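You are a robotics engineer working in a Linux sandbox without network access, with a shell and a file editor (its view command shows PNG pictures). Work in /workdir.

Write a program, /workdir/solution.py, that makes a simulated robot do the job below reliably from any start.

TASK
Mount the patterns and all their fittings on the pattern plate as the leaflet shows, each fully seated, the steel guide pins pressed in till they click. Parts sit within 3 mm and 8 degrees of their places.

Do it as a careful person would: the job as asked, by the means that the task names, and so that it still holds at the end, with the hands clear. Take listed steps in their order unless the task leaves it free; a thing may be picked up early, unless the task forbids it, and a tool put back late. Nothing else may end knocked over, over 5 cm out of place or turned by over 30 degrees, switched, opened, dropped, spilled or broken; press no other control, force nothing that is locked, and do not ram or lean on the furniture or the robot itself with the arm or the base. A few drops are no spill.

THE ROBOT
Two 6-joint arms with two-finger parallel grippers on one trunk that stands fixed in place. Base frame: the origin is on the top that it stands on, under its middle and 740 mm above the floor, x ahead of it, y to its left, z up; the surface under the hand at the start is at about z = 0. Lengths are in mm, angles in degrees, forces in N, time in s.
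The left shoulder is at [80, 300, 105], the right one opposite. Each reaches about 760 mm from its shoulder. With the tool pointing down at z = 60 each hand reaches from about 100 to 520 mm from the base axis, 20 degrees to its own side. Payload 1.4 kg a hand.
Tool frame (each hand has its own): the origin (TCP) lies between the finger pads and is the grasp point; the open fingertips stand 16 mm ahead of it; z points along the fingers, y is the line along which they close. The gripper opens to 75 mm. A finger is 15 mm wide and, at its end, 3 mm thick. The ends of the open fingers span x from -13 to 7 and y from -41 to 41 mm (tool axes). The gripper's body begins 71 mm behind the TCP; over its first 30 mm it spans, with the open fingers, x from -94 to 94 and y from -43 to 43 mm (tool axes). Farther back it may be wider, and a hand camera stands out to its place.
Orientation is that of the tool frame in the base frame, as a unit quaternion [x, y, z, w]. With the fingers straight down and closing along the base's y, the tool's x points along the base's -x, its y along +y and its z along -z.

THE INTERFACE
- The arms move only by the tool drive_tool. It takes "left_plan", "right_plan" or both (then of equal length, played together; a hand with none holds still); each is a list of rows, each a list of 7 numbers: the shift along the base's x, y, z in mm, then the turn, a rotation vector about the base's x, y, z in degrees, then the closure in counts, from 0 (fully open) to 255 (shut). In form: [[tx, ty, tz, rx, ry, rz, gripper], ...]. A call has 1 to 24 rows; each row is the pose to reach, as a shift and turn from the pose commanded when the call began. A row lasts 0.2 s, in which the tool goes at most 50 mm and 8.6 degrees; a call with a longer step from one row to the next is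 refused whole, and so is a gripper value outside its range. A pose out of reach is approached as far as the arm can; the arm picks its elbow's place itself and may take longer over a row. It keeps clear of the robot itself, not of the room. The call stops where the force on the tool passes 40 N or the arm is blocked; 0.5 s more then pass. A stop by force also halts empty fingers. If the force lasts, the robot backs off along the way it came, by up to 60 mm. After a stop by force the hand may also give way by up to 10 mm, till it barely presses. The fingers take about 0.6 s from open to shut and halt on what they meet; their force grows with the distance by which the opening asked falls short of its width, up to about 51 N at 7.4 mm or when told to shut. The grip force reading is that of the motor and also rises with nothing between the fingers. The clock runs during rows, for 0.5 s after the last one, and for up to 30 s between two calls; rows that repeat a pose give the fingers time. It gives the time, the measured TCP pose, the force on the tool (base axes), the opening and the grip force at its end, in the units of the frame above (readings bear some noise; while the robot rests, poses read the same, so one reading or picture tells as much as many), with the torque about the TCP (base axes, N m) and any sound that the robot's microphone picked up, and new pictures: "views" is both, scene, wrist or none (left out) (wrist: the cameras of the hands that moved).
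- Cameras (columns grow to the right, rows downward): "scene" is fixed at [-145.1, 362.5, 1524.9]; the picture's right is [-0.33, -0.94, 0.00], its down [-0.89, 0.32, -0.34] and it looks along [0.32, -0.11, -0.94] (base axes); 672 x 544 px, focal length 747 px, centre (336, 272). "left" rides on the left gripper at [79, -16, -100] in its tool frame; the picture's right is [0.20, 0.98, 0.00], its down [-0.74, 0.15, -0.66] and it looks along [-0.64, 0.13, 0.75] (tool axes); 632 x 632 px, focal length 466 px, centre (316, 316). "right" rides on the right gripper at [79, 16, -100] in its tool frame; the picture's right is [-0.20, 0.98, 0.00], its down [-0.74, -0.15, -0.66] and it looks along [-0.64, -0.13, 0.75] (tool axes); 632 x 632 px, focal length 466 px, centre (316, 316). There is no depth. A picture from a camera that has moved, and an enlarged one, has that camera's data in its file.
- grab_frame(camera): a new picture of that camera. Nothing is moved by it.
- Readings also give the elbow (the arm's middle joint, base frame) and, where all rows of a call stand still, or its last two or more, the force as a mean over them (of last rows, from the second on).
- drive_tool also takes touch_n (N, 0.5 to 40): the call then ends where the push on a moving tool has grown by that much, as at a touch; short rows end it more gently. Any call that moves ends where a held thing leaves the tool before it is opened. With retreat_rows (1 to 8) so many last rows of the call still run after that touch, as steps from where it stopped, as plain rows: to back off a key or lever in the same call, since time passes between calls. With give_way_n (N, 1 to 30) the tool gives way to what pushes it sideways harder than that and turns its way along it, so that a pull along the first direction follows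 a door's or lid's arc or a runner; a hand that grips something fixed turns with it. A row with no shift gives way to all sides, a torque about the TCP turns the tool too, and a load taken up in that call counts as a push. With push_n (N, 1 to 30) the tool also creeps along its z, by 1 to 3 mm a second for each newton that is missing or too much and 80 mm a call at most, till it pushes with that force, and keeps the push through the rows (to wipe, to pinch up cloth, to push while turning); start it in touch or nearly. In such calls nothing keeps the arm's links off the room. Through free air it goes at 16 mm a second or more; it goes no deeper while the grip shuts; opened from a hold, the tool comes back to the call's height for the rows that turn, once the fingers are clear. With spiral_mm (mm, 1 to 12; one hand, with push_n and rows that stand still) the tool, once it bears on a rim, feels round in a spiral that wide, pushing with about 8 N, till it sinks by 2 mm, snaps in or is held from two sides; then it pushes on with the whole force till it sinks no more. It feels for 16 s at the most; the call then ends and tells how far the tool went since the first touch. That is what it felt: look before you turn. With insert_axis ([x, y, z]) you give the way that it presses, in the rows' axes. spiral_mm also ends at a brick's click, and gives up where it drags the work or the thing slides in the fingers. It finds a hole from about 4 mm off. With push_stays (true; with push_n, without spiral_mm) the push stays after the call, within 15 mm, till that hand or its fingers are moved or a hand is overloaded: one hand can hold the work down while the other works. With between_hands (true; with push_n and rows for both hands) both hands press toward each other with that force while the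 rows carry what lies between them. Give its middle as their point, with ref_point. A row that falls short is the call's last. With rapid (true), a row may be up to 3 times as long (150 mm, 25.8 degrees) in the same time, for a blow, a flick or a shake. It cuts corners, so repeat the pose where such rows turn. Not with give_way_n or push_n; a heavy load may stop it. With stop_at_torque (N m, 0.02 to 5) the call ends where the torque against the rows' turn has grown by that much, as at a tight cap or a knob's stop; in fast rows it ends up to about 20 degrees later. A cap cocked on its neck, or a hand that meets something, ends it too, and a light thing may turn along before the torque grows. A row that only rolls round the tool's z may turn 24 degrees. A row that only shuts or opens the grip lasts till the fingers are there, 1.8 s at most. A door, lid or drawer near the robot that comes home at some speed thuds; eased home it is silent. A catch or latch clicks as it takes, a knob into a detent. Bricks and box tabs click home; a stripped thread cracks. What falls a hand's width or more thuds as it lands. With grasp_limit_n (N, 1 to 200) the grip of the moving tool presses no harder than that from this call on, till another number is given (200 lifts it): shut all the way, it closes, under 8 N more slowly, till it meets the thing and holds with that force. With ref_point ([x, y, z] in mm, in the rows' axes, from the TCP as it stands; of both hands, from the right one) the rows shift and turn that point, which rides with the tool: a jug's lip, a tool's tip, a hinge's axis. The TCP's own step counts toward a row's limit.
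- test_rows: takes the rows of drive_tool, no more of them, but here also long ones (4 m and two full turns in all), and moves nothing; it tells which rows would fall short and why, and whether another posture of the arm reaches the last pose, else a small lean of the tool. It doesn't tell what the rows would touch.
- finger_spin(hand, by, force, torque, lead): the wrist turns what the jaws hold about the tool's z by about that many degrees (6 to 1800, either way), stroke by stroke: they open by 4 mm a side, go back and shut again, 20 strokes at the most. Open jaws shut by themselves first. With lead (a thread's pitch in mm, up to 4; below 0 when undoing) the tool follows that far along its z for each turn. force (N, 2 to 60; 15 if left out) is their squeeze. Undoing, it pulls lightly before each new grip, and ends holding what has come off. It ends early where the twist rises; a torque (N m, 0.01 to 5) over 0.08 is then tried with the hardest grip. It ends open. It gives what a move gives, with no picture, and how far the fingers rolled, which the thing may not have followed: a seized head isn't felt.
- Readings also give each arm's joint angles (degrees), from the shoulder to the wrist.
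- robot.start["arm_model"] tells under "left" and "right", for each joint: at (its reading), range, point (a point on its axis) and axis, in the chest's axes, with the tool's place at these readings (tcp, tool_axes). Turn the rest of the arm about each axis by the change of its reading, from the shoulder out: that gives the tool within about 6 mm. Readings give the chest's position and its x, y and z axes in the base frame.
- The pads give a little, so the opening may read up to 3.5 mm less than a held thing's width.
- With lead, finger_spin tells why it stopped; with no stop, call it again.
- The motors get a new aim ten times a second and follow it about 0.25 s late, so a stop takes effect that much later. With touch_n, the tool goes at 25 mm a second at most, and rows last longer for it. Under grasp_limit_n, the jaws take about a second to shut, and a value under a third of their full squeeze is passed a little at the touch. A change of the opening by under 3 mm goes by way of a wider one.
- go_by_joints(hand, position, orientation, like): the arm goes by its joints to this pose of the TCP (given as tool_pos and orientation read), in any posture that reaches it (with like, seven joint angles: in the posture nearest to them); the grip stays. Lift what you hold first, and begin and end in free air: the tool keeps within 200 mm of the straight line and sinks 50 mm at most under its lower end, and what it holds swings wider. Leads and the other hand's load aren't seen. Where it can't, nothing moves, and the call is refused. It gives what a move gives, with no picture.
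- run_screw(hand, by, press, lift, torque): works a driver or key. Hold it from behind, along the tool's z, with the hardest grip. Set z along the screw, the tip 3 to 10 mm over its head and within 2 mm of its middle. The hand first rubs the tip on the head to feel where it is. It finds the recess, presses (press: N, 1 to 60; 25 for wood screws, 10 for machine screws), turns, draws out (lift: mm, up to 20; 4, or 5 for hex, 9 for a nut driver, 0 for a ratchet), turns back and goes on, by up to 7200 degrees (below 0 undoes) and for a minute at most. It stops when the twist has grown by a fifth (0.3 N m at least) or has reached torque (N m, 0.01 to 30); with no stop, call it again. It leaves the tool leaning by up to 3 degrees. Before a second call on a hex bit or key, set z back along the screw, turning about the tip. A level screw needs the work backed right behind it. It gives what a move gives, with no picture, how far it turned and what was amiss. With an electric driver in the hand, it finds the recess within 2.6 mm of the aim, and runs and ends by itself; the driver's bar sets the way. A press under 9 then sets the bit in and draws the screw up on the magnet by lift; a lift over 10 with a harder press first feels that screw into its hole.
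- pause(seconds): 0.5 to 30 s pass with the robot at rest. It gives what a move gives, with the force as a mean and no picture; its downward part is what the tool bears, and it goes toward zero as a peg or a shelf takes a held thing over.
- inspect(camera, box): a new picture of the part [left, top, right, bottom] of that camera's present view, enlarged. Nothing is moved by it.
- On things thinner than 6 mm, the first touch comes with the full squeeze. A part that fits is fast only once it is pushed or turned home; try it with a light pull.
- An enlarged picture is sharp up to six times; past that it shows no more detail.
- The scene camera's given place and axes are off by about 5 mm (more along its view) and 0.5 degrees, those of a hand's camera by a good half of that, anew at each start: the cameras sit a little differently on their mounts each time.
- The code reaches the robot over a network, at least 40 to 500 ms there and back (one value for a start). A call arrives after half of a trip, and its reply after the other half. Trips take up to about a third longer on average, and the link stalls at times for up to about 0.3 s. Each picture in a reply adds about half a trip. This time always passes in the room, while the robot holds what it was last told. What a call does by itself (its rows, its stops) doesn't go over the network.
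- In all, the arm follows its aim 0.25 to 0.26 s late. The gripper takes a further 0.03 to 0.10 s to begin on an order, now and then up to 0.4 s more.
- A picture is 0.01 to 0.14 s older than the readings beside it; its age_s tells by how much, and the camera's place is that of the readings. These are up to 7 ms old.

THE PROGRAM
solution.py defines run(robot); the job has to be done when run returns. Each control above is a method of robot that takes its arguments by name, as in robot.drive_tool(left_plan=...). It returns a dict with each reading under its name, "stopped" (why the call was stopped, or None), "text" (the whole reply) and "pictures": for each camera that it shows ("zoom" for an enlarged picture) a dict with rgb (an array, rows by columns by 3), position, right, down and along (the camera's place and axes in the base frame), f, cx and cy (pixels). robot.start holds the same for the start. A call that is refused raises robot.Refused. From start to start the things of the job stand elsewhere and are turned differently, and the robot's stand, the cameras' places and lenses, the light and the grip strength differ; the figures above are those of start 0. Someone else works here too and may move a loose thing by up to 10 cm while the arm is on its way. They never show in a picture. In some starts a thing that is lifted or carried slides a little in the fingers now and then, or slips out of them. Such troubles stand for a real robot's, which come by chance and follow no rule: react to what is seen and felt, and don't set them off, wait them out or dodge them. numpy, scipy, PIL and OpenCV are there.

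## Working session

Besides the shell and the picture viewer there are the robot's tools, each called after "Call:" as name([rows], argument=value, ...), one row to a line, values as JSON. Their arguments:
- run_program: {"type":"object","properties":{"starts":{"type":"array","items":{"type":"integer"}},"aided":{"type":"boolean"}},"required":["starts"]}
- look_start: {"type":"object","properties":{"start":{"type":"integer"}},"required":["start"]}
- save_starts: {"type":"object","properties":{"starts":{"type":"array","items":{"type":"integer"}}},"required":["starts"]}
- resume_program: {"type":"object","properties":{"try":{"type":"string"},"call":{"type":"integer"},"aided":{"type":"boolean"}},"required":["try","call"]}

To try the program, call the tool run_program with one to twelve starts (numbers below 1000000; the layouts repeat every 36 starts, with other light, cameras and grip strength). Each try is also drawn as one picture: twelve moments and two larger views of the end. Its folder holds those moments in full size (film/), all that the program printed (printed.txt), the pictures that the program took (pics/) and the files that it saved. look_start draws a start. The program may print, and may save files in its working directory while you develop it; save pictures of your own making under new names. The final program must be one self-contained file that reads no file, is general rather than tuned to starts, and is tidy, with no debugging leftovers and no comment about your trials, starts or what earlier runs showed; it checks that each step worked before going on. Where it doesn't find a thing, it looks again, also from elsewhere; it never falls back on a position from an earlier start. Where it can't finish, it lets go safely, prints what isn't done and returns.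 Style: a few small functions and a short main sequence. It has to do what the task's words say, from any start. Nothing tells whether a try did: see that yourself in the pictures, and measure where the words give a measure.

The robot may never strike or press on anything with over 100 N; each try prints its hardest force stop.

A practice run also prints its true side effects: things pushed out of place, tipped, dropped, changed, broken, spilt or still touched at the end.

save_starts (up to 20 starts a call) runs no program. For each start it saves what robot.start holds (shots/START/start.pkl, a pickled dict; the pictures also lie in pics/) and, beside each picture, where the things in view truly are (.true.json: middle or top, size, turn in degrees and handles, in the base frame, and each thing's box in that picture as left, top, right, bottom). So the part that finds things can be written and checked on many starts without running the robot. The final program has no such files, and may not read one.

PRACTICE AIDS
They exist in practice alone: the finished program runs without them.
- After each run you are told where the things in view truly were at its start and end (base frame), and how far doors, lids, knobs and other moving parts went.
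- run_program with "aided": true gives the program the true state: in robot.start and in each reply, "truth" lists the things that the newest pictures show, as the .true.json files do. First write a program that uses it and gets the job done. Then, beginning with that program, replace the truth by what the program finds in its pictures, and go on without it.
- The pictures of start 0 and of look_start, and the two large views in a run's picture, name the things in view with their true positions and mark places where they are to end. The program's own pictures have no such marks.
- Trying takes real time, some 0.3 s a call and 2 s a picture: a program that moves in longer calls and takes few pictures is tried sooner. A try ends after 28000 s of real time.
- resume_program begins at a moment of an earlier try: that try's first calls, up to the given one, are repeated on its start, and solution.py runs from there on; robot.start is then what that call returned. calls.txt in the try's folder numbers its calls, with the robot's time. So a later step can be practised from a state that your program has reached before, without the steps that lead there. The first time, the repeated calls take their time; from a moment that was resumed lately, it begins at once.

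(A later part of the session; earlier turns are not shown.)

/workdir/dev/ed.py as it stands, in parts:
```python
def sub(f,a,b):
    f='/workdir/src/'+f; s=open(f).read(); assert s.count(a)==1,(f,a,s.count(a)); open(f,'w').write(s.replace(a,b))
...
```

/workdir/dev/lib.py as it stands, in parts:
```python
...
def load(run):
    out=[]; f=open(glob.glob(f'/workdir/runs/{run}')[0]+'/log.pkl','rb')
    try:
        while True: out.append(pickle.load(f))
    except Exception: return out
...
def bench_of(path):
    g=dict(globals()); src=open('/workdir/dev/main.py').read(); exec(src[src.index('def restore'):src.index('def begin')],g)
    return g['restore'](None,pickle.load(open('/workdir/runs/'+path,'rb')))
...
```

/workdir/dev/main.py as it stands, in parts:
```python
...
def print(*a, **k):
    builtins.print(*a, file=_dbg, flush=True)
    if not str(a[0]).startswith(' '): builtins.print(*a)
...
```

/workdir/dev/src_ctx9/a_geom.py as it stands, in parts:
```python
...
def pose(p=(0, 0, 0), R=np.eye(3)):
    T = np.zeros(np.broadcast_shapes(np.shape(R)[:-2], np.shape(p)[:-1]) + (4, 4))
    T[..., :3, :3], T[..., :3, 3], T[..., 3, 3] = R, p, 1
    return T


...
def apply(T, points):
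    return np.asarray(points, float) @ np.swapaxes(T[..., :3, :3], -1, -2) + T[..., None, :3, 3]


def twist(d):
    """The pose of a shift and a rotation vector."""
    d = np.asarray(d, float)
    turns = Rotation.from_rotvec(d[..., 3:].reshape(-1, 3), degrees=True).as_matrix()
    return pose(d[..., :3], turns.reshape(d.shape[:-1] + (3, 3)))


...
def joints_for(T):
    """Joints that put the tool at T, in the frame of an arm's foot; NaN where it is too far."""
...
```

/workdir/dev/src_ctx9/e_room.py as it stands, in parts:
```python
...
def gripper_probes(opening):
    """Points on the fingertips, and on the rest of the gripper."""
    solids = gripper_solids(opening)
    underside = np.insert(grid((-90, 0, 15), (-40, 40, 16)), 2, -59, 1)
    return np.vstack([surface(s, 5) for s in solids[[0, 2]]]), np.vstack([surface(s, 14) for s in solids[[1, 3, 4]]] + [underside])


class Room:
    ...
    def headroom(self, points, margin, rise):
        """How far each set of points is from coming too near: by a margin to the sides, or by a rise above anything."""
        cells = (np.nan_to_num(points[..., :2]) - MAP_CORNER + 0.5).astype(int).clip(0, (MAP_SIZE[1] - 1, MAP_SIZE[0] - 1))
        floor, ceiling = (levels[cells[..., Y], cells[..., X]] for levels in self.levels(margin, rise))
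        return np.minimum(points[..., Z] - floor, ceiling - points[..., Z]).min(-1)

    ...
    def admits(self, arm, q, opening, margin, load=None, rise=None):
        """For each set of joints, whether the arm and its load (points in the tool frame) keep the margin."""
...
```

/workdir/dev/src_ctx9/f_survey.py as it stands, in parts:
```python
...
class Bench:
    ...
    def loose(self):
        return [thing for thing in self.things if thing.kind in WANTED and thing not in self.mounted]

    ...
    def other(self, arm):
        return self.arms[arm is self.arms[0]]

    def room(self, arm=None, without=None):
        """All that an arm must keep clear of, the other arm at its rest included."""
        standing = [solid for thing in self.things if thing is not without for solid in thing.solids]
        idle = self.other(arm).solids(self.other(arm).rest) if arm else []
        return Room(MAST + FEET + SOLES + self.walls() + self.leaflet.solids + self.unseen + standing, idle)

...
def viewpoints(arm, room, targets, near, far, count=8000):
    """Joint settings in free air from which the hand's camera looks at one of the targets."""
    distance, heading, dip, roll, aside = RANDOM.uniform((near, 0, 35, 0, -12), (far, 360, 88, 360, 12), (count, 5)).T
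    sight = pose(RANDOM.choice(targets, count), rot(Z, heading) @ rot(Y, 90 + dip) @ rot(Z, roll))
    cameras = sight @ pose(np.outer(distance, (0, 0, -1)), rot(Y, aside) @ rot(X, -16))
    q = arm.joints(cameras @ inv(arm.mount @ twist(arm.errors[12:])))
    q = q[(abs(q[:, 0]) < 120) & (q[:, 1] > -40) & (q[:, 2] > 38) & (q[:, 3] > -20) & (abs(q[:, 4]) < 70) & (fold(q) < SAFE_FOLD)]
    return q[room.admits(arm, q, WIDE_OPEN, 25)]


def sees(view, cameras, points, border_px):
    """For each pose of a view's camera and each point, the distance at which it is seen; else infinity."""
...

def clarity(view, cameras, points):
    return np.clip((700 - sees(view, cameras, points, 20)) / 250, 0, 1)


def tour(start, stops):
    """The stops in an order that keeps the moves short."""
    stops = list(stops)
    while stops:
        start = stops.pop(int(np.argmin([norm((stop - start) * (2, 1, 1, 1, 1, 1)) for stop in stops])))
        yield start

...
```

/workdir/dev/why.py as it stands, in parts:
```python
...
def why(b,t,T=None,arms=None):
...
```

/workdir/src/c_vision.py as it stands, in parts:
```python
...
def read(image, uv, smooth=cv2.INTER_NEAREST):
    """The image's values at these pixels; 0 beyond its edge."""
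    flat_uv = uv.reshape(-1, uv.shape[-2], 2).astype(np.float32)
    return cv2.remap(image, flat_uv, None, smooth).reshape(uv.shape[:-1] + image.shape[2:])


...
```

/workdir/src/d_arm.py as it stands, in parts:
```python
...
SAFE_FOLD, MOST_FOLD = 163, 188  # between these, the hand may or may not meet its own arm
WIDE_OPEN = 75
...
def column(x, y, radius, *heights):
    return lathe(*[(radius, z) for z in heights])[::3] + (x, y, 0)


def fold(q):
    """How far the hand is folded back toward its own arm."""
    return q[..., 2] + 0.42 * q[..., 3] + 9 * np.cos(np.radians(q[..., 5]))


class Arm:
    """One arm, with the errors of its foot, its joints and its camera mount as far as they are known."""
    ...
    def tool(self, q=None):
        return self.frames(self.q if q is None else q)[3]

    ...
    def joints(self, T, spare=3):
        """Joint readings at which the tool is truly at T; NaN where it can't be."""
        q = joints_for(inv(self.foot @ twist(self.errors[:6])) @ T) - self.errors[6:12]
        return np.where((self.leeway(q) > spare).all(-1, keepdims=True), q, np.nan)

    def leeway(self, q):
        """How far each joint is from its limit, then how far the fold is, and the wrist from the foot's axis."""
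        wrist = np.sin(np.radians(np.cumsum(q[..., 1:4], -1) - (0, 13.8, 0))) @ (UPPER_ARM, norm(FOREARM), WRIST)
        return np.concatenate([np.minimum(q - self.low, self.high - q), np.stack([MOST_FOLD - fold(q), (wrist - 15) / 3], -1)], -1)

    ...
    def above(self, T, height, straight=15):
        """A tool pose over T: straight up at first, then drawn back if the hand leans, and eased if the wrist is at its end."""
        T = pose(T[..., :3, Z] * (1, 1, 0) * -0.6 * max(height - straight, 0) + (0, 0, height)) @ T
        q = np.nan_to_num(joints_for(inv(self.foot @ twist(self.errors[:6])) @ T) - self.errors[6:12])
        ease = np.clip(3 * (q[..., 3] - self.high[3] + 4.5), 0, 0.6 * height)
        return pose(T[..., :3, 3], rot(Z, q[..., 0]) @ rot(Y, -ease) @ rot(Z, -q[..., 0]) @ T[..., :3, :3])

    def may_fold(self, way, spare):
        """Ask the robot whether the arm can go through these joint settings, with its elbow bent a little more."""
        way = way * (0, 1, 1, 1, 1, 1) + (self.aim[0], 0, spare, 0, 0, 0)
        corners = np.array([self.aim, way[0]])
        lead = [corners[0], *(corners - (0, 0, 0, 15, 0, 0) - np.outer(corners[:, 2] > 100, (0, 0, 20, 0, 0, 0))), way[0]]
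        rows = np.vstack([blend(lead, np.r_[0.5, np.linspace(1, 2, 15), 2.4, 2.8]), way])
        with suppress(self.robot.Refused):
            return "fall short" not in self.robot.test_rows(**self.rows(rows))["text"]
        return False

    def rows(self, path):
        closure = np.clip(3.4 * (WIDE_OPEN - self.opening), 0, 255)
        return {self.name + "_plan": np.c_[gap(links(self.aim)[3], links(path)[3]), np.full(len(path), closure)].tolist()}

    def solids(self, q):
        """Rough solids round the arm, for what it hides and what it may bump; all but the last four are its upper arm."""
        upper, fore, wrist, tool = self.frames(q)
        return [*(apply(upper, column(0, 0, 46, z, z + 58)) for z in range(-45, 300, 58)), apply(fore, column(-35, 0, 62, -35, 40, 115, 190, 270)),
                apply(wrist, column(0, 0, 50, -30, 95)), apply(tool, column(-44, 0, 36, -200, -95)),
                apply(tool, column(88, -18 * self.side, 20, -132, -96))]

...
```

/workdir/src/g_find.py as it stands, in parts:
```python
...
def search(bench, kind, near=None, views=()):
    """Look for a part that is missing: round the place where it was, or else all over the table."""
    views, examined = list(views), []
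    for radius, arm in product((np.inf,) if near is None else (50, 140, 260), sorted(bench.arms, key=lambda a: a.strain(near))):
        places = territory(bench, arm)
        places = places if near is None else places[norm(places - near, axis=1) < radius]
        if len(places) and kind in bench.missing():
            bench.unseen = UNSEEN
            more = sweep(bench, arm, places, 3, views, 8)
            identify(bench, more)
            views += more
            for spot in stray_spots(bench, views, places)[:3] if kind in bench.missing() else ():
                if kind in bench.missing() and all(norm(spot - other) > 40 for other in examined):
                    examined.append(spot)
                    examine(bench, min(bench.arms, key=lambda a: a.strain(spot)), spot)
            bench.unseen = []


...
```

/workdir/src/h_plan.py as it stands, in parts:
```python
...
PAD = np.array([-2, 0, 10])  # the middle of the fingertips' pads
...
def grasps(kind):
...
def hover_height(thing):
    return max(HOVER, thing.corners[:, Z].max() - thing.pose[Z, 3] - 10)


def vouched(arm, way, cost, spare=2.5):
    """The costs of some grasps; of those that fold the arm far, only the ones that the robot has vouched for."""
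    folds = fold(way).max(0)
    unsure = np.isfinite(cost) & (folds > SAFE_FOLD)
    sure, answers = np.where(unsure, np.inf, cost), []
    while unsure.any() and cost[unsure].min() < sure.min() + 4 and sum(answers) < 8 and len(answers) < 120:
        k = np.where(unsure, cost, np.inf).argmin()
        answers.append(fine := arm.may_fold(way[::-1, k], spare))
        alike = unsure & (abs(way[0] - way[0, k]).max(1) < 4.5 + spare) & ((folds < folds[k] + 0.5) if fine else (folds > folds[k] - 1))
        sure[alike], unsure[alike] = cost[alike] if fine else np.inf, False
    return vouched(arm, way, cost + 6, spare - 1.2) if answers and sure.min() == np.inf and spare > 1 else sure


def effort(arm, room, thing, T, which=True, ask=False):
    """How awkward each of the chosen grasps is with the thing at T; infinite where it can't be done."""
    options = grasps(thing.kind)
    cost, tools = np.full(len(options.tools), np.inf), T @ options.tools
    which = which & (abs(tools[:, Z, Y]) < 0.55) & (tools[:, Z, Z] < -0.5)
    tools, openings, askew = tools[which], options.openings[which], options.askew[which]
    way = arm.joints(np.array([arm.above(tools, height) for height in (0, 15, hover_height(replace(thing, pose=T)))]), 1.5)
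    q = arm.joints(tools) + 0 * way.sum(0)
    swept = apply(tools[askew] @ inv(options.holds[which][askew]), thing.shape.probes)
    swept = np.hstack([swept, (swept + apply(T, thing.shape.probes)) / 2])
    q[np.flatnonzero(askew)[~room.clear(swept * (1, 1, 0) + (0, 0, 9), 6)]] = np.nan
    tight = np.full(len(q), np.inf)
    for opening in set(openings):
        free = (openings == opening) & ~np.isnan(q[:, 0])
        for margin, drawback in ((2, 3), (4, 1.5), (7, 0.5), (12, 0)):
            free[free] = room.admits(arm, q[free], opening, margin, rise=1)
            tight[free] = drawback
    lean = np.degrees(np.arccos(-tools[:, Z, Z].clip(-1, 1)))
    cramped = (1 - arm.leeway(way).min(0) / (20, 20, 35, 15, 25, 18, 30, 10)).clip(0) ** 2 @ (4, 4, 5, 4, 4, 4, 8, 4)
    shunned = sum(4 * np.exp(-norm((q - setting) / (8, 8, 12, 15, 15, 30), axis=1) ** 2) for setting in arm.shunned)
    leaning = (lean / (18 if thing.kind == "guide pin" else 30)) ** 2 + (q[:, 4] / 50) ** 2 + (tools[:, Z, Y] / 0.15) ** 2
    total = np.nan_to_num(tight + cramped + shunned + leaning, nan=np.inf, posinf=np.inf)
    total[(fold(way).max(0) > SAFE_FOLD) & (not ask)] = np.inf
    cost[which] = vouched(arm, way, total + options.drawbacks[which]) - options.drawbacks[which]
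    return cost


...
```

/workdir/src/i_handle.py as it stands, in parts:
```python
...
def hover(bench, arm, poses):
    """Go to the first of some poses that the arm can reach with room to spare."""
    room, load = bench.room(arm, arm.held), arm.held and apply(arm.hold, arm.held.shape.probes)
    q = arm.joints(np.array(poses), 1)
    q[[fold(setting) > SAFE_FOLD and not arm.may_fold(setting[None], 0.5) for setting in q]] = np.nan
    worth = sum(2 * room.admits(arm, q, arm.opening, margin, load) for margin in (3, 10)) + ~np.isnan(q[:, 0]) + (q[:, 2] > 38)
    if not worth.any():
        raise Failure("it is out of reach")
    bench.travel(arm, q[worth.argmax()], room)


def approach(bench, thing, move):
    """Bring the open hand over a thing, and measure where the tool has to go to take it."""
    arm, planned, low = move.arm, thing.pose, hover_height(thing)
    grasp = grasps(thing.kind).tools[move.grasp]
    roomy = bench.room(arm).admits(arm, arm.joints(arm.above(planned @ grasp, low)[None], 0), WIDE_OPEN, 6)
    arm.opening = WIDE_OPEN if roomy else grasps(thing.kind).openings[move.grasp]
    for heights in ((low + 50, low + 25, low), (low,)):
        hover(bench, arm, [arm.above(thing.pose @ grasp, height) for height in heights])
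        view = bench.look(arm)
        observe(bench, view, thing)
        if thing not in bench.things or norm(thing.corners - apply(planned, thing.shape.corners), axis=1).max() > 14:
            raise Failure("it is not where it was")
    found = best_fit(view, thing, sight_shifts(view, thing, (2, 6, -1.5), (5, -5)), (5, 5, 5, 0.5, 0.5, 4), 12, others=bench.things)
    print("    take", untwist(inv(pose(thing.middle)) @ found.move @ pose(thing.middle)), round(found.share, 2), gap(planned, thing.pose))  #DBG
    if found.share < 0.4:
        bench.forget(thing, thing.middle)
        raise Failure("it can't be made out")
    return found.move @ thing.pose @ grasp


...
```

```bash
cd /workdir; cat > dev/fakefold.py <<'E'
import re
from scipy.interpolate import RegularGridInterpolator
_D=np.zeros((2,3,5,11)); _ax=((42,75),(66,76,85),(-20,-10,0,10,20),(-45,-30,-20,-10,0,5,10,15,20,30,45))
for o,q3,q4,q5,q,text in pickle.load(open('/workdir/runs/042_start0/probe.pkl','rb')):
    m=re.search(r'row ([\d, ]+)\((.*?);',text); k=int(m.group(1).split(',')[0])-5 if m else 19
    _D[_ax[0].index(o),_ax[1].index(q3),_ax[2].index(q4),_ax[3].index(q5)]=167.4+k
_I=RegularGridInterpolator(_ax,_D); ASKED=[0]
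def _may_fold(self,way,spare,opening=75):
    ASKED[0]+=1; s=-self.side
    P=np.c_[np.full(len(way),opening),way[:,3],s*way[:,4],s*way[:,5]].clip([a[0] for a in _ax],[a[-1] for a in _ax])
    return bool((fold(way)+spare<_I(P)).all())
Arm.may_fold=_may_fold
E
python3 - <<'E'
exec(open('/workdir/dev/ed.py').read())
sub('d_arm.py','''        T = pose(T[..., :3, Z] * (1, 1, 0) * -0.6 * max(height - straight, 0) + (0, 0, height)) @ T
        q = np.nan_to_num(joints_for(inv(self.foot @ twist(self.errors[:6])) @ T) - self.errors[6:12])
''','''        back = np.interp(fold(np.nan_to_num(self.joints(T, -np.inf))), (SAFE_FOLD, SAFE_FOLD + 12), (0.6, 1.8))[..., None]
        T = pose(T[..., :3, Z] * (1, 1, 0) * -back * max(height - straight, 0) + (0, 0, height)) @ T
        q = np.nan_to_num(self.joints(T, -np.inf))
''')
sub('d_arm.py','''    def may_fold(self, way, spare):''','''    def may_fold(self, way, spare, opening):''')
sub('d_arm.py','''self.robot.test_rows(**self.rows(rows))''','''self.robot.test_rows(**self.rows(rows, opening))''')
sub('d_arm.py','''    def rows(self, path):
        closure = np.clip(3.4 * (WIDE_OPEN - self.opening), 0, 255)''','''    def rows(self, path, opening=None):
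        closure = np.clip(3.4 * (WIDE_OPEN - (opening or self.opening)), 0, 255)''')
sub('h_plan.py','def vouched(arm, way, cost, spare=2.5):','def vouched(arm, way, openings, cost, spare=2.5):')
sub('h_plan.py','arm.may_fold(way[::-1, k], spare))','arm.may_fold(way[::-1, k], spare, openings[k]))')
sub('h_plan.py','vouched(arm, way, cost + 6, spare - 1.2)','vouched(arm, way, openings, cost + 6, spare - 1.2)')
sub('h_plan.py','vouched(arm, way, total +','vouched(arm, way, openings, total +')
sub('i_handle.py','arm.may_fold(setting[None], 0.5)','arm.may_fold(setting[None], 0.5, arm.opening)')
sub('i_handle.py','''    roomy = bench.room(arm).admits(arm, arm.joints(arm.above(planned @ grasp, low)[None], 0), WIDE_OPEN, 6)
''','''    over = arm.joints(arm.above(planned @ grasp, low)[None], 0)
    roomy = fold(over) < SAFE_FOLD and bench.room(arm).admits(arm, over, WIDE_OPEN, 6)
''')
sub('h_plan.py','''shunned = sum(4 * np.exp(-norm((q - setting) / (8, 8, 12, 15, 15, 30), axis=1) ** 2) for setting in arm.shunned)''',
 '''shunned = sum(4 * k * np.exp(-norm((q - setting) / (8, 8, 12, 15, 15, 30), axis=1) ** 2 / k) for k, setting in enumerate(arm.shunned, 1))''')
sub('f_survey.py','''        idle = self.other(arm).solids(self.other(arm).rest) if arm else []''','''        idle = [*self.other(arm).solids(self.other(arm).rest), column(*self.other(arm).foot[:2, 3], 76, 110, 200)] if arm else []''')
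E
cat > /tmp/a.py <<'E'
exec(open('/workdir/dev/why.py').read()); exec(open('/workdir/dev/fakefold.py').read())
for snap,kind in (('041_start20/snap_1445.pkl','riser pin'),('041_start13/snap_577.pkl','gate block')):
    b=bench_of(snap); t=[t for t in b.loose() if t.kind==kind][0]; G=grasps(kind)
    for arm in b.arms:
        ASKED[0]=0; c=effort(arm,b.room(arm,t),t,t.pose,ask=True)+G.drawbacks; print(arm.name,ASKED,np.isfinite(c).sum())
        for k in np.argsort(c)[:min(3,np.isfinite(c).sum())]:
            way=arm.joints(np.array([arm.above(t.pose@G.tools[k],h) for h in (0,15,hover_height(t))]),-90)
            print('  ',c[k].round(1),way[0].round(),way[2].round(),fold(way).round(1),G.askew[k])
E
python3 /tmp/a.py
```

```text
left [0] 0
right [133] 18
   18.5 [138.  17. 129.  81.  -6.   0.] [137. -11. 124.  83.  -5.   0.] [172.5 173.8 167.8] False
   18.6 [147.  14. 131.  78.  -2.  -3.] [148. -13. 126.  80.  -2.  -3.] [172.3 172.5 168.9] False
   18.6 [138.  13. 131.  78.  -5.   1.] [137. -13. 127.  80.  -4.   1.] [172.7 172.9 169. ] False
left [0] 0
right [12] 15
   18.9 [ -2.  15. 135.  71. -12.  14.] [ -4.  10. 124.  82. -11.  12.] [173.2 173.6 167.7] True
   19.3 [ -2.  14. 135.  71. -12.  14.] [ -4.   9. 125.  82. -11.  12.] [173.3 173.6 167.8] True
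   19.6 [ -2.  14. 135.  72. -12.  14.] [ -4.   7. 125.  82. -11.  12.] [173.4 173.6 168. ] True
```

```bash
cd /workdir; cat > /tmp/a.py <<'E'
exec(open('/workdir/dev/why.py').read()); exec(open('/workdir/dev/fakefold.py').read())
b=bench_of('041_start20/snap_1445.pkl'); t=b.loose()[0]; arm=b.arms[1]; room=b.room(arm,t); G=grasps(t.kind); tools=t.pose@G.tools
q=arm.joints(tools,-90); lean=np.degrees(np.arccos(-tools[:,Z,Z]))
pad=apply(G.holds,[PAD])[:,0]
sel=(lean>35)&(lean<56)&(q[:,3]<87)&(q[:,5]>3)&(q[:,5]<25)&(norm(pad[:,:2],axis=1)<1)&(q[:,0]>90)&(pad[:,2]<40)
for i in np.flatnonzero(sel):
    qi=q[i:i+1]; way=arm.joints(np.array([arm.above(tools[i],h) for h in (0,15,52)]),-90)
    S=arm.solids(qi)[-4:]
    print(lean[i].round(),q[i].round(),pad[i,2].round(),'fold',fold(way).round(),'lee',arm.leeway(way).min().round(),[int(room.headroom(apply(arm.tool(qi),p),2,1)[0]) for p in gripper_probes(42)],[int(room.headroom(s,4,4)[0]) for s in S],[arm.may_fold(way[k:k+1],0,42) for k in range(3)])
E
python3 /tmp/a.py
```

```text
50.0 [ 95.  15. 138.  77. -19.  11.] 37.0 fold [180. 180. 173.] lee 3.0 [25, 5] [-76, -124, 40, 154] [False, False, True]
50.0 [106.  17. 135.  79. -16.   9.] 37.0 fold [177. 177. 170.] lee 3.0 [26, 5] [-256, -306, 40, 154] [True, True, True]
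50.0 [117.  19. 131.  81. -13.   6.] 37.0 fold [174. 176. 168.] lee 3.0 [27, 5] [-375, -440, 40, 154] [True, True, True]
45.0 [ 96.   9. 140.  77. -19.  13.] 37.0 fold [181. 181. 175.] lee 4.0 [26, 15] [-54, -102, 52, 157] [False, False, True]
45.0 [107.  12. 136.  78. -16.  10.] 37.0 fold [178. 178. 172.] lee 5.0 [26, 15] [-234, -236, 52, 157] [True, False, True]
45.0 [117.  14. 133.  79. -13.   7.] 37.0 fold [175. 176. 169.] lee 4.0 [27, 15] [-290, -361, 52, 157] [True, True, True]
45.0 [127.  16. 131.  80.  -9.   4.] 37.0 fold [174. 175. 168.] lee 4.0 [27, 15] [112, -417, 52, 157] [True, True, True]
40.0 [ 97.   3. 141.  76. -18.  16.] 37.0 fold [182. 182. 175.] lee 4.0 [26, 25] [30, -32, 63, 159] [False, False, True]
40.0 [108.   6. 138.  77. -15.  12.] 37.0 fold [179. 179. 173.] lee 5.0 [27, 25] [-89, -214, 63, 159] [True, False, True]
40.0 [118.   9. 135.  78. -12.   8.] 37.0 fold [176. 177. 171.] lee 5.0 [26, 25] [-154, -279, 63, 159] [True, True, True]
40.0 [128.  10. 133.  79.  -9.   5.] 37.0 fold [175. 175. 170.] lee 4.0 [27, 25] [126, 93, 63, 159] [True, True, True]
50.0 [ 95.  16. 139.  75. -19.  11.] 29.0 fold [179. 180. 174.] lee 4.0 [17, -2] [-85, -132, 32, 146] [True, False, True]
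50.0 [106.  19. 135.  77. -16.   9.] 29.0 fold [176. 177. 171.] lee 5.0 [18, -2] [-265, -314, 32, 146] [True, True, True]
50.0 [117.  21. 132.  79. -13.   6.] 29.0 fold [174. 175. 169.] lee 5.0 [19, -2] [-385, -448, 32, 146] [True, True, True]
45.0 [ 96.  10. 140.  74. -19.  13.] 29.0 fold [180. 181. 175.] lee 4.0 [18, 7] [-64, -110, 44, 149] [False, False, True]
45.0 [107.  13. 137.  76. -16.  10.] 29.0 fold [177. 178. 172.] lee 5.0 [18, 7] [-244, -244, 44, 149] [True, True, True]
45.0 [117.  15. 134.  77. -13.   7.] 29.0 fold [175. 176. 170.] lee 6.0 [18, 7] [-299, -369, 44, 149] [True, True, True]
45.0 [128.  17. 131.  78.  -9.   4.] 29.0 fold [173. 174. 169.] lee 5.0 [18, 7] [107, -425, 44, 149] [True, True, True]
40.0 [ 97.   5. 142.  73. -18.  16.] 29.0 fold [181. 182. 175.] lee 4.0 [19, 17] [20, -40, 55, 151] [False, False, True]
40.0 [108.   8. 138.  75. -15.  12.] 29.0 fold [179. 179. 173.] lee 5.0 [18, 17] [-99, -222, 55, 151] [True, False, True]
40.0 [118.  10. 136.  76. -12.   8.] 29.0 fold [176. 177. 171.] lee 6.0 [18, 17] [-163, -287, 55, 151] [True, True, True]
40.0 [128.  12. 133.  77.  -9.   5.] 29.0 fold [175. 175. 170.] lee 6.0 [18, 17] [120, 85, 55, 151] [True, True, True]
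```

```bash
cd /workdir; python3 - <<'E'
exec(open('/workdir/dev/ed.py').read())
sub('f_survey.py','''def clarity(view, cameras, points):
    return np.clip((700 - sees(view, cameras, points, 20)) / 250, 0, 1)
''','''def clarity(view, cameras, points):
    """How well each point shows from each pose of a view's camera; not at all behind the mast or an arm's foot."""
    worth = np.clip((700 - sees(view, cameras, points, 20)) / 250, 0, 1)
    for post in ((0, 0), (60, 300), (60, -300)):
        close = norm(points[:, :2] - post, axis=1) < 200
        offsets, rays = post - points[close, :2], cameras[..., None, :2, 3] - points[close, :2]
        shares = ((offsets * rays).sum(-1) / (rays ** 2).sum(-1)).clip(0, 1)
        worth[..., close] *= norm(shares[..., None] * rays - offsets, axis=-1) > 65
    return worth
''')
sub('f_survey.py','(abs(q[:, 0]) < 120)','(abs(q[:, 0]) < 135)')
sub('g_find.py','product((np.inf,) if near is None','product((np.inf, np.inf) if near is None')
E
sed -n '/^def sight_assembly/,/^def seat_depth/p' src/i_handle.py; cat src/b_shapes.py | sed -n '1,204p'
```

```text
def sight_assembly(bench, view, point):
    """The move from where the plate and its parts are thought to be to where this view has them, if it does."""
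    axes = pose(point)
    found = fit(view, bench.mounted, (8, 8, 5, 1, 1, 1.5), 20, axes, bench.things)
    print("    plate", untwist(inv(axes) @ found.move @ axes), round(found.share, 2), found.count, np.sqrt(np.diag(found.spread)))  #DBG
    return found.move if found.share > 0.4 else None


def sight_mounted(bench, view, shift, thing, sigma, reach):
    """Fit a thing on the plate in a view that has the plate moved by shift; its move is told without that shift."""
    others = [replace(t, pose=shift @ t.pose) if t in bench.mounted else t for t in bench.things if t is not thing]
    seen = replace(thing, pose=shift @ thing.pose, floor=thing.floor + (shift @ thing.pose - thing.pose)[Z, 3])
    found = fit(view, [seen], sigma, reach, others=others)
    return replace(found, move=inv(shift) @ found.move @ shift)


def line_up(bench, arm, target, holder):
    """Look, and work out the tool pose at which the held thing is at its target."""
    view = bench.look(arm)
    if not sight_held(bench, view):
        raise Failure("it can't be made out in the hand")
    shift = sight_assembly(bench, view, target[:3, 3])
    if shift is None:
        raise Failure("the plate can't be made out")
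    if holder is not bench.plate:
        found = sight_mounted(bench, view, shift, holder, (0.7, 0.7, 0.3, 0.2, 0.2, 0.5), 5)
        print("    holder", gap(holder.pose, found.move @ holder.pose), round(found.share, 2), found.count)  #DBG
        target = found.move @ target if found.share > 0.5 else target
    return shift @ target @ inv(arm.hold)


def seat_depth(thing):


# ------------------------------------------------------------------ shapes

PLATE_TOP, RECESS_FLOOR, PLAY, RACK_TOP = 20, 14, 0.95, 20
RING = rot(Z, np.arange(0, 360, 10))[:, :, X]


def circle(x, y, radius, z=0):
    return RING * radius + (x, y, z)


def hull(points):
    return cv2.convexHull(points[:, :2].astype(np.float32), returnPoints=False)[:, 0]


def box(x, y, length, width, corner=0.01):
    """The four corner circles of a rounded rectangle."""
    return [(x + i * (length / 2 - corner), y + j * (width / 2 - corner), corner) for i in (-1, 1) for j in (-1, 1)]


def border(circles, grow=0):
    """The convex outline round some circles, counter-clockwise."""
    points = np.vstack([circle(x, y, r + grow) for x, y, r in circles])
    return points[hull(points)]


def slab(circles, top, bottom=0, bevel=1):
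    return np.vstack([border(circles, grow) + (0, 0, z) for grow, z in ((0, bottom), (0, top - bevel), (-bevel, top))])


def lathe(*profile):
    return np.vstack([circle(0, 0, r, z) for r, z in profile])


def arch(radius, width, bottom, top):
    half = circle(0, 0, radius)[:19]
    side = np.vstack([np.c_[half[:, X], half[:, Z], half[:, Y] + top - radius], [(-radius, 0, bottom), (radius, 0, bottom)]])
    return np.vstack([side + (0, y, 0) for y in (-width / 2, width / 2)])


def pin(colour, radius, *profile):
    peg = profile[0][1]
    return Shape(colour, [lathe(*profile), lathe((radius - 1, 0), (radius, 1), (radius, peg))], None, 0, peg)


@dataclass
class Shape:
    colour: str
    solids: list  # convex point sets, the foot at z = 0
    hole: tuple = None  # x, z and radius of the mouth of its hole
    symmetry: int = 360  # the least turn after which it looks the same; 0 if it is round
    peg: float = 0  # the length of its peg, if it is a pin

    @cached_property
    def corners(self):
        points = np.vstack(self.solids)
        return points[ConvexHull(points).vertices]

    @cached_property
    def faces(self):
        """For each solid, the planes round it."""
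        return [np.unique(ConvexHull(solid).equations.round(3), axis=0) for solid in self.solids]

    @cached_property
    def centre(self):
        return (self.corners.min(0) + self.corners.max(0)) / 2

    @cached_property
    def probes(self):
        """Its corners, and points round its foot."""
        foot = self.corners[hull(self.corners[:, :2])] * (1, 1, 0)
        return np.vstack([self.corners[::3], between(foot, *along(foot, 6))[:0 if self.peg else None]])

    @cached_property
    def stances(self):
        """Its poses at rest on a level, with its centre over the origin: upright, and for a pin lying."""
        turns = [np.eye(3)]
        if self.peg:
            (shoulder, low), (tip, high) = self.solids[0][[0, len(RING)]][:, [X, Z]]
            turns.append(rot(Y, 90 + np.degrees(np.arctan2(shoulder - tip, high - low))))
        return [pose(np.append(-(R @ self.centre)[:2], -(self.corners @ R[Z]).min()), R) for R in turns]


SHAPES = {
    "sprue base": Shape("yellow", [slab([(0, 0, 23)], 25)], (0, 25, 7), 0),
    "runner bar": Shape("yellow", [slab(box(-8.5, 0, 124, 18, 1.2), 20), slab([(53.5, 0, 17)], 23)], (53.5, 23, 7)),
    "gate block": Shape("yellow", [slab(box(0, 0, 17.8, 25.8, 1.2), 17.9, 0, 1.4)], None, 180),
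    "flange pattern": Shape("red", [slab([(0, 0, 26), (37, 0, 11), (-37, 0, 11)], 17.7), slab([(0, 0, 19)], 34, 18),
                                    slab([(37, 0, 7.3)], 21, 18), slab([(-37, 0, 7.3)], 21, 18)], (0, 34, 7), 180),
    "wheel pattern": Shape("red", [slab([(0, 0, 28)], 25, 0, 2), slab([(0, 0, 13)], 31, 24)], (0, 31, 7), 0),
    "bearing pattern": Shape("red", [slab(box(0, 0, 92, 36, 1.2), 16), arch(24.3, 28.8, 16, 50),
                                     slab([(36.6, 0, 7)], 20, 16), slab([(-36.6, 0, 7)], 20, 16)], None, 180),
    "lever pattern": Shape("red", [slab([(-22.5, 0, 22), (32.5, 0, 12)], 18), slab([(-22.5, 0, 17)], 31, 18),
                                   slab([(32.5, 0, 8.2)], 24.5, 18)], (-22.5, 31, 7)),
    "core print": pin("black", 6.2, (11.5, 11), (10.5, 30), (9.5, 31)),
    "sprue pin": pin("green", 6.2, (13.5, 11), (10.5, 80), (9.5, 81)),
    "riser pin": pin("blue", 6.2, (15, 11), (13.5, 53), (11, 59), (6, 61.5), (1, 62)),
    "guide pin": pin("steel", 5, (8, 12), (8, 52), (4, 64)),
    "bush": Shape("black", [slab([(0, 0, 14)], 14.5)], (0, 14.5, 5.7), 0),
    "plate": Shape("white", [slab(box(0, 0, 380, 220), PLATE_TOP, 0, 0)]),
    "rack": Shape("wood", [slab(box(0, 0, 253, 122), RACK_TOP, 0, 0)], None, 180),
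    "leaflet": Shape("white", [np.array([(147 * s, y, 263 * s) for s in (k / 20, (k + 1) / 20) for y in (-210, 210)])
                               for k in range(20)] + [slab(box(95, 0, 190, 420), 3, 0, 0)]),
}
BUSHES = [(163, 83), (-163, -83)]

# Where the parts of leaflet steps 2 to 4 lie on the plate: x, y and turn.
RECESSES = [
    ("runner bar", 94.2, 0, 0), ("runner bar", -94.2, 0, 180), ("sprue base", 0, 0, 0),
    ("flange pattern", -78, 62.3, 0), ("wheel pattern", 78, 64.3, 0),
    ("bearing pattern", -78, -54.4, 0), ("lever pattern", 100.5, -58.4, 0),
    *[("gate block", x, y, 0) for x in (-78, 78) for y in (-22.7, 22.7)],
]
WANTED = Counter(kind for kind, *_ in RECESSES) + Counter({"core print": 3, "sprue pin": 1, "riser pin": 2, "guide pin": 2})


def along(polygon, step):
    """Evenly spaced places on a closed polygon: for each, its side and how far along it lies."""
    lengths = norm(np.roll(polygon, -1, 0) - polygon, axis=1) + 1e-9
    ends = np.cumsum(lengths)
    places = np.arange(step / 2, ends[-1], step)
    side = np.searchsorted(ends, places)
    return side, 1 - (ends[side] - places) / lengths[side]


def between(polygon, side, share):
    return polygon[side] + (np.roll(polygon, -1, 0) - polygon)[side] * share[:, None]


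def normals(polygon):
    """Outward normals of the sides of a counter-clockwise polygon."""
    d = (np.roll(polygon, -1, 0) - polygon)[:, :2]
    return np.c_[d[:, Y], -d[:, X]] / (norm(d, axis=1, keepdims=True) + 1e-9)


def outside(polygon, points):
    """About how far the points lie outside a convex polygon; negative inside."""
    n = normals(polygon)
    return (points[:, :2] @ n.T - (n * polygon[:, :2]).sum(1)).max(1)


def recess_edge():
    """Points round the blue recess in the plate's top, and their outward directions."""
    feet = [apply(flat(x, y, 0, turn), solid[solid[:, Z] == 0])
            for kind, x, y, turn in RECESSES for solid in SHAPES[kind].solids]
    outlines = [border([(x, y, PLAY) for x, y, _ in foot]) for foot in feet if len(foot)]
    points, outward = [], []
    for outline in outlines:
        side, share = along(outline, 3)
        p = between(outline, side, share)
        free = np.all([outside(other, p) > 2 for other in outlines if other is not outline], 0)
        points.append(p[free] + (0, 0, PLATE_TOP))
        outward.append(normals(outline)[side][free])
    return np.vstack(points), np.pad(np.vstack(outward), ((0, 0), (0, 1)))


def rectangle_edge(x, y, length, width, z, step):
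    """Points round a level rectangle, and their outward directions."""
    outline = border(box(x, y, length, width))
    side, share = along(outline, step)
    return between(outline, side, share) + (0, 0, z), np.pad(normals(outline)[side], ((0, 0), (0, 1)))


RECESS_EDGE, RECESS_OUTWARD = recess_edge()
PLATE_RIM, PLATE_OUTWARD = rectangle_edge(0, 0, 380, 220, PLATE_TOP, 3)
LETTERING = slab(box(-155, 90, 60, 6), PLATE_TOP + 1, PLATE_TOP)


@dataclass(eq=False)
class Thing:
    kind: str
    pose: np.ndarray
    floor: float = -10  # what lies below this height is sunk into something
    score: float = 0

    @property
    def shape(self):
        return SHAPES[self.kind]

    @property
    def solids(self):
        return [apply(self.pose, solid) for solid in self.shape.solids]

    @property
    def middle(self):
        return apply(self.pose, [self.shape.centre])[0]

    @property
    def corners(self):
        return apply(self.pose, self.shape.corners)


def block(xs, ys, z):
    return [(x, y, z) for x in xs for y in ys]


def gripper_solids(opening):
    """The fingers and the body of a gripper in its tool frame, as pairs of rectangles."""
    cuts = [(16, -9, 3), (-12, -32, 8), (-59, -90, 25)]
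    fingers = [[block((back, 5), (side * opening / 2, side * (opening / 2 + thick)), z) for z, back, thick in pair]
               for side in (-1, 1) for pair in (cuts[:2], cuts[1:])]
    half = max(45, opening / 2 + 32)
    return np.array(fingers + [[block((-100, 6), (-half, half), z) for z in (-59, -95)]], float)
```

```bash
cd /workdir; python3 - <<'E'
exec(open('/workdir/dev/ed.py').read())
sub('f_survey.py','axis=-1) > 65','axis=-1) > np.minimum(65, norm(offsets, axis=1) - 2)')
E
cat dev/stats.py; cat > /tmp/a.py <<'E'
import glob,re,collections
for f in sorted(glob.glob('/workdir/runs/041_*/dbg.txt')):
    cur=None; rows=[]
    for l in open(f):
        m=re.match(r'  (\w+ \w+) \[.*final (\w+)',l)
        if m: cur=dict(kind=m.group(1),final=m.group(2),peck=0,rub=0,checks=[],l=l); rows.append(cur)
        elif cur:
            if l.startswith('   peck'): cur['peck']+=1
            if l.startswith('      rub'): cur['rub']+=.25
            if l.startswith('   check') and len(cur['checks'])<3 and cur['kind'] in l: cur['checks'].append(l.split(']')[-1].split()[0])
    print(f[14:25],' '.join(f"{r['kind'][:2]}{r['kind'].split()[1][0]}:{r['peck']}/{r['rub']:.0f}" if r['final']=='True' else '-' for r in rows))
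E
python3 /tmp/a.py; dev/d.sh 041_start17 | grep -B32 -A14 "FAILURE 167"
```

```text
import re,glob,sys,numpy as np,collections
np.set_printoptions(precision=1,suppress=True,linewidth=200)
def vec(s): return [np.array(x.replace(',',' ').split(),float) for x in re.findall(r'\[([-\d\. ,e]+)\]',s)]
def moves(pat):
    for f in sorted(glob.glob(f'/workdir/runs/{pat}/dbg.txt')):
        cur=None
        for l in open(f):
            m=re.match(r'  ([a-z]+ [a-z]+) \[.* up (\S+) (\w+) c(\S+) w(\S+) tilt (\S+) .* final (\w+) .* call (\d+)',l)
            if m:
                if cur: yield cur
                cur=dict(run=f.split('/')[-2],kind=m[1],up=float(m[2]),arm=m[3],cost=float(m[4]),w=float(m[5]),tilt=float(m[6]),final=m[7]=='True',call=int(m[8]),pos=vec(l)[0],pad=vec(l)[1],q=vec(l)[-1],L=collections.defaultdict(list))
            elif cur and l.split(): cur['L'][l.split()[0]].append(l.strip())
        if cur: yield cur
if __name__=='__main__':
    R=collections.defaultdict(list)
    for m in list(moves('039*'))+list(moves('032*')):
        L=m['L']
        if L['take'] and len(L['held'])>1 and m['up']>.9:
            t=vec(L['take'][0])[0]; h=vec(L['held'][1])[0]; n=int(L['held'][1].split()[-2])
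            R[m['kind']].append([t[2],h[2],h[0],h[1],n,len(L['peck']),np.hypot(*t[:2])])
    for k,r in R.items():
        r=np.array(r); print(f'{k:16}',len(r),'take z',r[:,0].mean().round(1),r[:,0].std().round(1),'held z',r[:,1].mean().round(1),r[:,1].std().round(1),'slope',np.polyfit(r[:,0],r[:,1],1).round(2),'z had we kept the level',(r[:,1]-r[:,0]).std().round(1),'held x',r[:,2].mean().round(1),r[:,2].std().round(1),'pecks',np.bincount(r[:,5].astype(int)))
041_start11 rub:1/0 rub:1/2 spb:1/2 flp:1/0 whp:1/0 bep:1/0 lep:1/1 - gab:1/0 gab:1/1 - gab:1/0 - gab:1/0 cop:1/0 cop:1/0 cop:1/0 spp:1/0 rip:1/0 rip:1/2 gup:1/0 - gup:1/0
041_start13 rub:0/0 rub:1/0 - rub:1/0 spb:1/2 flp:1/0 whp:1/0 bep:1/0 lep:0/0 lep:1/2 gab:1/0 gab:1/0 gab:1/2 - - - - - cop:1/0 cop:1/1 cop:1/1 spp:1/0 rip:1/0 rip:1/0 gup:0/0 gup:1/0 gup:1/0 - - - - -
041_start17 - rub:1/0 rub:0/0 rub:1/0 spb:1/1 flp:1/0 whp:1/2 bep:0/0 bep:1/4 lep:1/0 gab:1/0 - gab:1/0 gab:1/2 - gab:1/0 cop:1/0 cop:1/0 cop:1/0 spp:1/0 rip:1/0 rip:1/0 gup:1/0 - gup:1/0
041_start18 rub:1/0 rub:1/0 spb:2/8 flp:1/0 whp:1/0 bep:0/0 bep:1/0 lep:1/0 - gab:1/0 gab:1/0 gab:1/0 gab:1/0 cop:1/0 cop:1/0 cop:1/0 spp:1/0 rip:1/0 rip:1/0 gup:1/0 - gup:1/0
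041_start19 rub:1/1 rub:0/0 rub:1/0 spb:3/6 flp:0/0 flp:1/0 whp:1/0 bep:1/0 lep:1/2 - gab:1/0 - gab:1/0 gab:1/0 - gab:1/0 cop:1/0 cop:1/0 cop:1/0 spp:1/0 rip:1/0 rip:1/0 gup:1/0 gup:1/0
041_start20 rub:7/12 rub:1/0 spb:1/0 flp:1/0 whp:1/1 bep:1/0 lep:1/0 gab:1/0 gab:1/3 gab:2/2 gab:1/0 cop:1/0 cop:1/0 cop:1/0 spp:1/0 rip:1/0 gup:1/0 gup:0/2 gup:1/0
041_start22 - rub:1/0 rub:0/0 rub:1/1 spb:1/0 flp:1/0 whp:1/0 bep:1/0 lep:1/1 gab:1/0 gab:1/1 gab:1/0 gab:1/0 cop:1/1 cop:1/1 cop:1/0 spp:1/0 rip:1/0 rip:1/0 gup:1/0 gup:0/0 gup:1/0
041_start23 rub:1/2 - rub:1/0 - spb:1/1 flp:1/0 whp:1/0 bep:1/0 lep:1/0 - gab:1/0 gab:1/1 gab:1/0 - gab:1/0 cop:1/0 cop:1/0 cop:1/0 spp:1/0 rip:1/0 rip:1/0 gup:1/0 gup:1/0
survey 101 42 Counter() []
  runner bar [603. 589.  11.] up 1.0 left c12.8 w18.0 tilt 40 pad [ 6.  0. 15.] final False [202. 519.] call 103 q [32. 56. 51. 36. 15. 19.]
    take [-0.4 -0.1  4.5  0.2 -0.2 -0. ] 1.0 [ 0.7 -2.7  0.   0.   0.  -0.6]
    grip 17.2 18.0 [-0.7 -0.3  0.7  0.1  0.3  0.2] [-2.6, -1.1, 0.7]
      down 0 [-0.6 -0.1  1.7  0.1  0.   0.1] [0.7, 0.5, -0.5]
      down -4 [ 0.2  3.1  1.2  0.7 -0.   0. ] [-0.8, 0.7, 4.6]
  runner bar [202. 519.  12.] up 1.0 left c2.0 w18.0 tilt -20 pad [ 6.  0. 14.] final True [348. 125.] call 130 q [ 39.  15. 118.  58. -18.  57.]
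    take [-0.  -0.   1.3  0.5 -0.   0. ] 0.83 [-1.7  3.7  0.   0.  -0.   0.8]
    grip 17.3 18.0 [-0.5  0.1  0.3 -0.1  0.1 -0.1] [-0.9, -0.4, -0.5]
      slide [ 3.7  0.4  6.4  3.7 -4.2 -0.2]
      slide [ 4.7 -1.4  6.4  4.6 -4.3 -0.2]
      slide [ 4.4 -1.4  4.2  0.1 -2.9 -0.3]
      slide [-2.3 -0.4  3.2  0.2 -2.2 -0.4]
      low 0.0 [0.6 0.3 0.9]
     pressed [-0.1  1.3  0.2  0.4 -0.2 -0.2]
   peck 155 6 (0, 0) 6 [-0.1  1.3  0.2  0.4 -0.2 -0.2] [1.3, -0.7, 2.2]
   check 161 runner bar [-0.4  0.1  1.1 -1.3 -1.3  0. ] 3.6 152 5
   check 163 runner bar [-0.1  0.3  1.5  1.2 -2.2 -0.3] 5.7 112 9
   check 165 runner bar [-0.1  0.5 -0.3 -0.2 -2.1 -0.4] 5.2 117 5
   check 167 runner bar [-0.1  0.7 -0.1  0.8 -2.3 -0.5] 5.8 114 5
FAILURE 167 runner bar it does not sit in its seat
    spots [(332, [339.0, 99.0, 42.0]), (192, [340.0, 140.0, 41.0]), (16, [310.0, 137.0, 61.0])]
    examine [339.  99.  42.] [ 0.8  0.2  0.1 -0.2  0.  -0. ] 596 91
    examine [339.  99.  42.] [-0.6 -1.4  0.5 -0.1  0.2 -0.2] 569 116
    examine [339.  99.  42.] [-0.4 -1.5  0.1 -0.1  0.1 -0.1] 797 168
    examine [339.  99.  42.] [ 0.6 -0.7  0.7 -0.1 -0.1  0. ] 632 135
    examine [339.  99.  42.] [ 0.7 -0.2  0.1 -0.2 -0.1  0. ] 625 186
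    examine [339.  99.  42.] [ 0.8 -0.5  0.6 -0.2 -0.   0.1] 886 126
    new runner bar [347.5 125.7  31.5] 0.72 1.0
   check 189 runner bar [ 0.4  0.8 -0.1  0.4 -0.1 -0.3] 0.4 94 4
   check 191 runner bar [ 0.   1.2 -0.2  0.8 -0.4 -0.7] 1.2 113 4
  runner bar [312. 677.  11.] up 1.0 left c0.6 w18.0 tilt -10 pad [ 6.  0. 13.] final True [350. 313.] call 193 q [  64.   39.   78.   61.    9. -104.]
    gone runner bar [310.  676.2  11.5] 0.0
FAILURE 198 runner bar it is not where it was
    new runner bar [364.2 730.4  11.5] 0.86 1.0
```

```bash
cd /workdir; cat dev/fits.py; python3 dev/fits.py 041_start17 "[165,167,189,191]" 2 150
```

```text
exec(open('/workdir/dev/lib.py').read())
# fits.py RUN "[calls]" [scale] [zoom]
ns=eval(sys.argv[2]); sc=float(sys.argv[3]) if len(sys.argv)>3 else .75; zoom=int(sys.argv[4]) if len(sys.argv)>4 else None
ims=[overlay(d,s=2 if sc>1 else 1,zoom=zoom) for d in fits_of(sys.argv[1]) if d['n'] in ns]
sc=sc/2 if sc>1 else sc
sheet(ims,max(1,min(len(ims),int(1500//(ims[0].shape[1]*sc)))),scale=sc)
```

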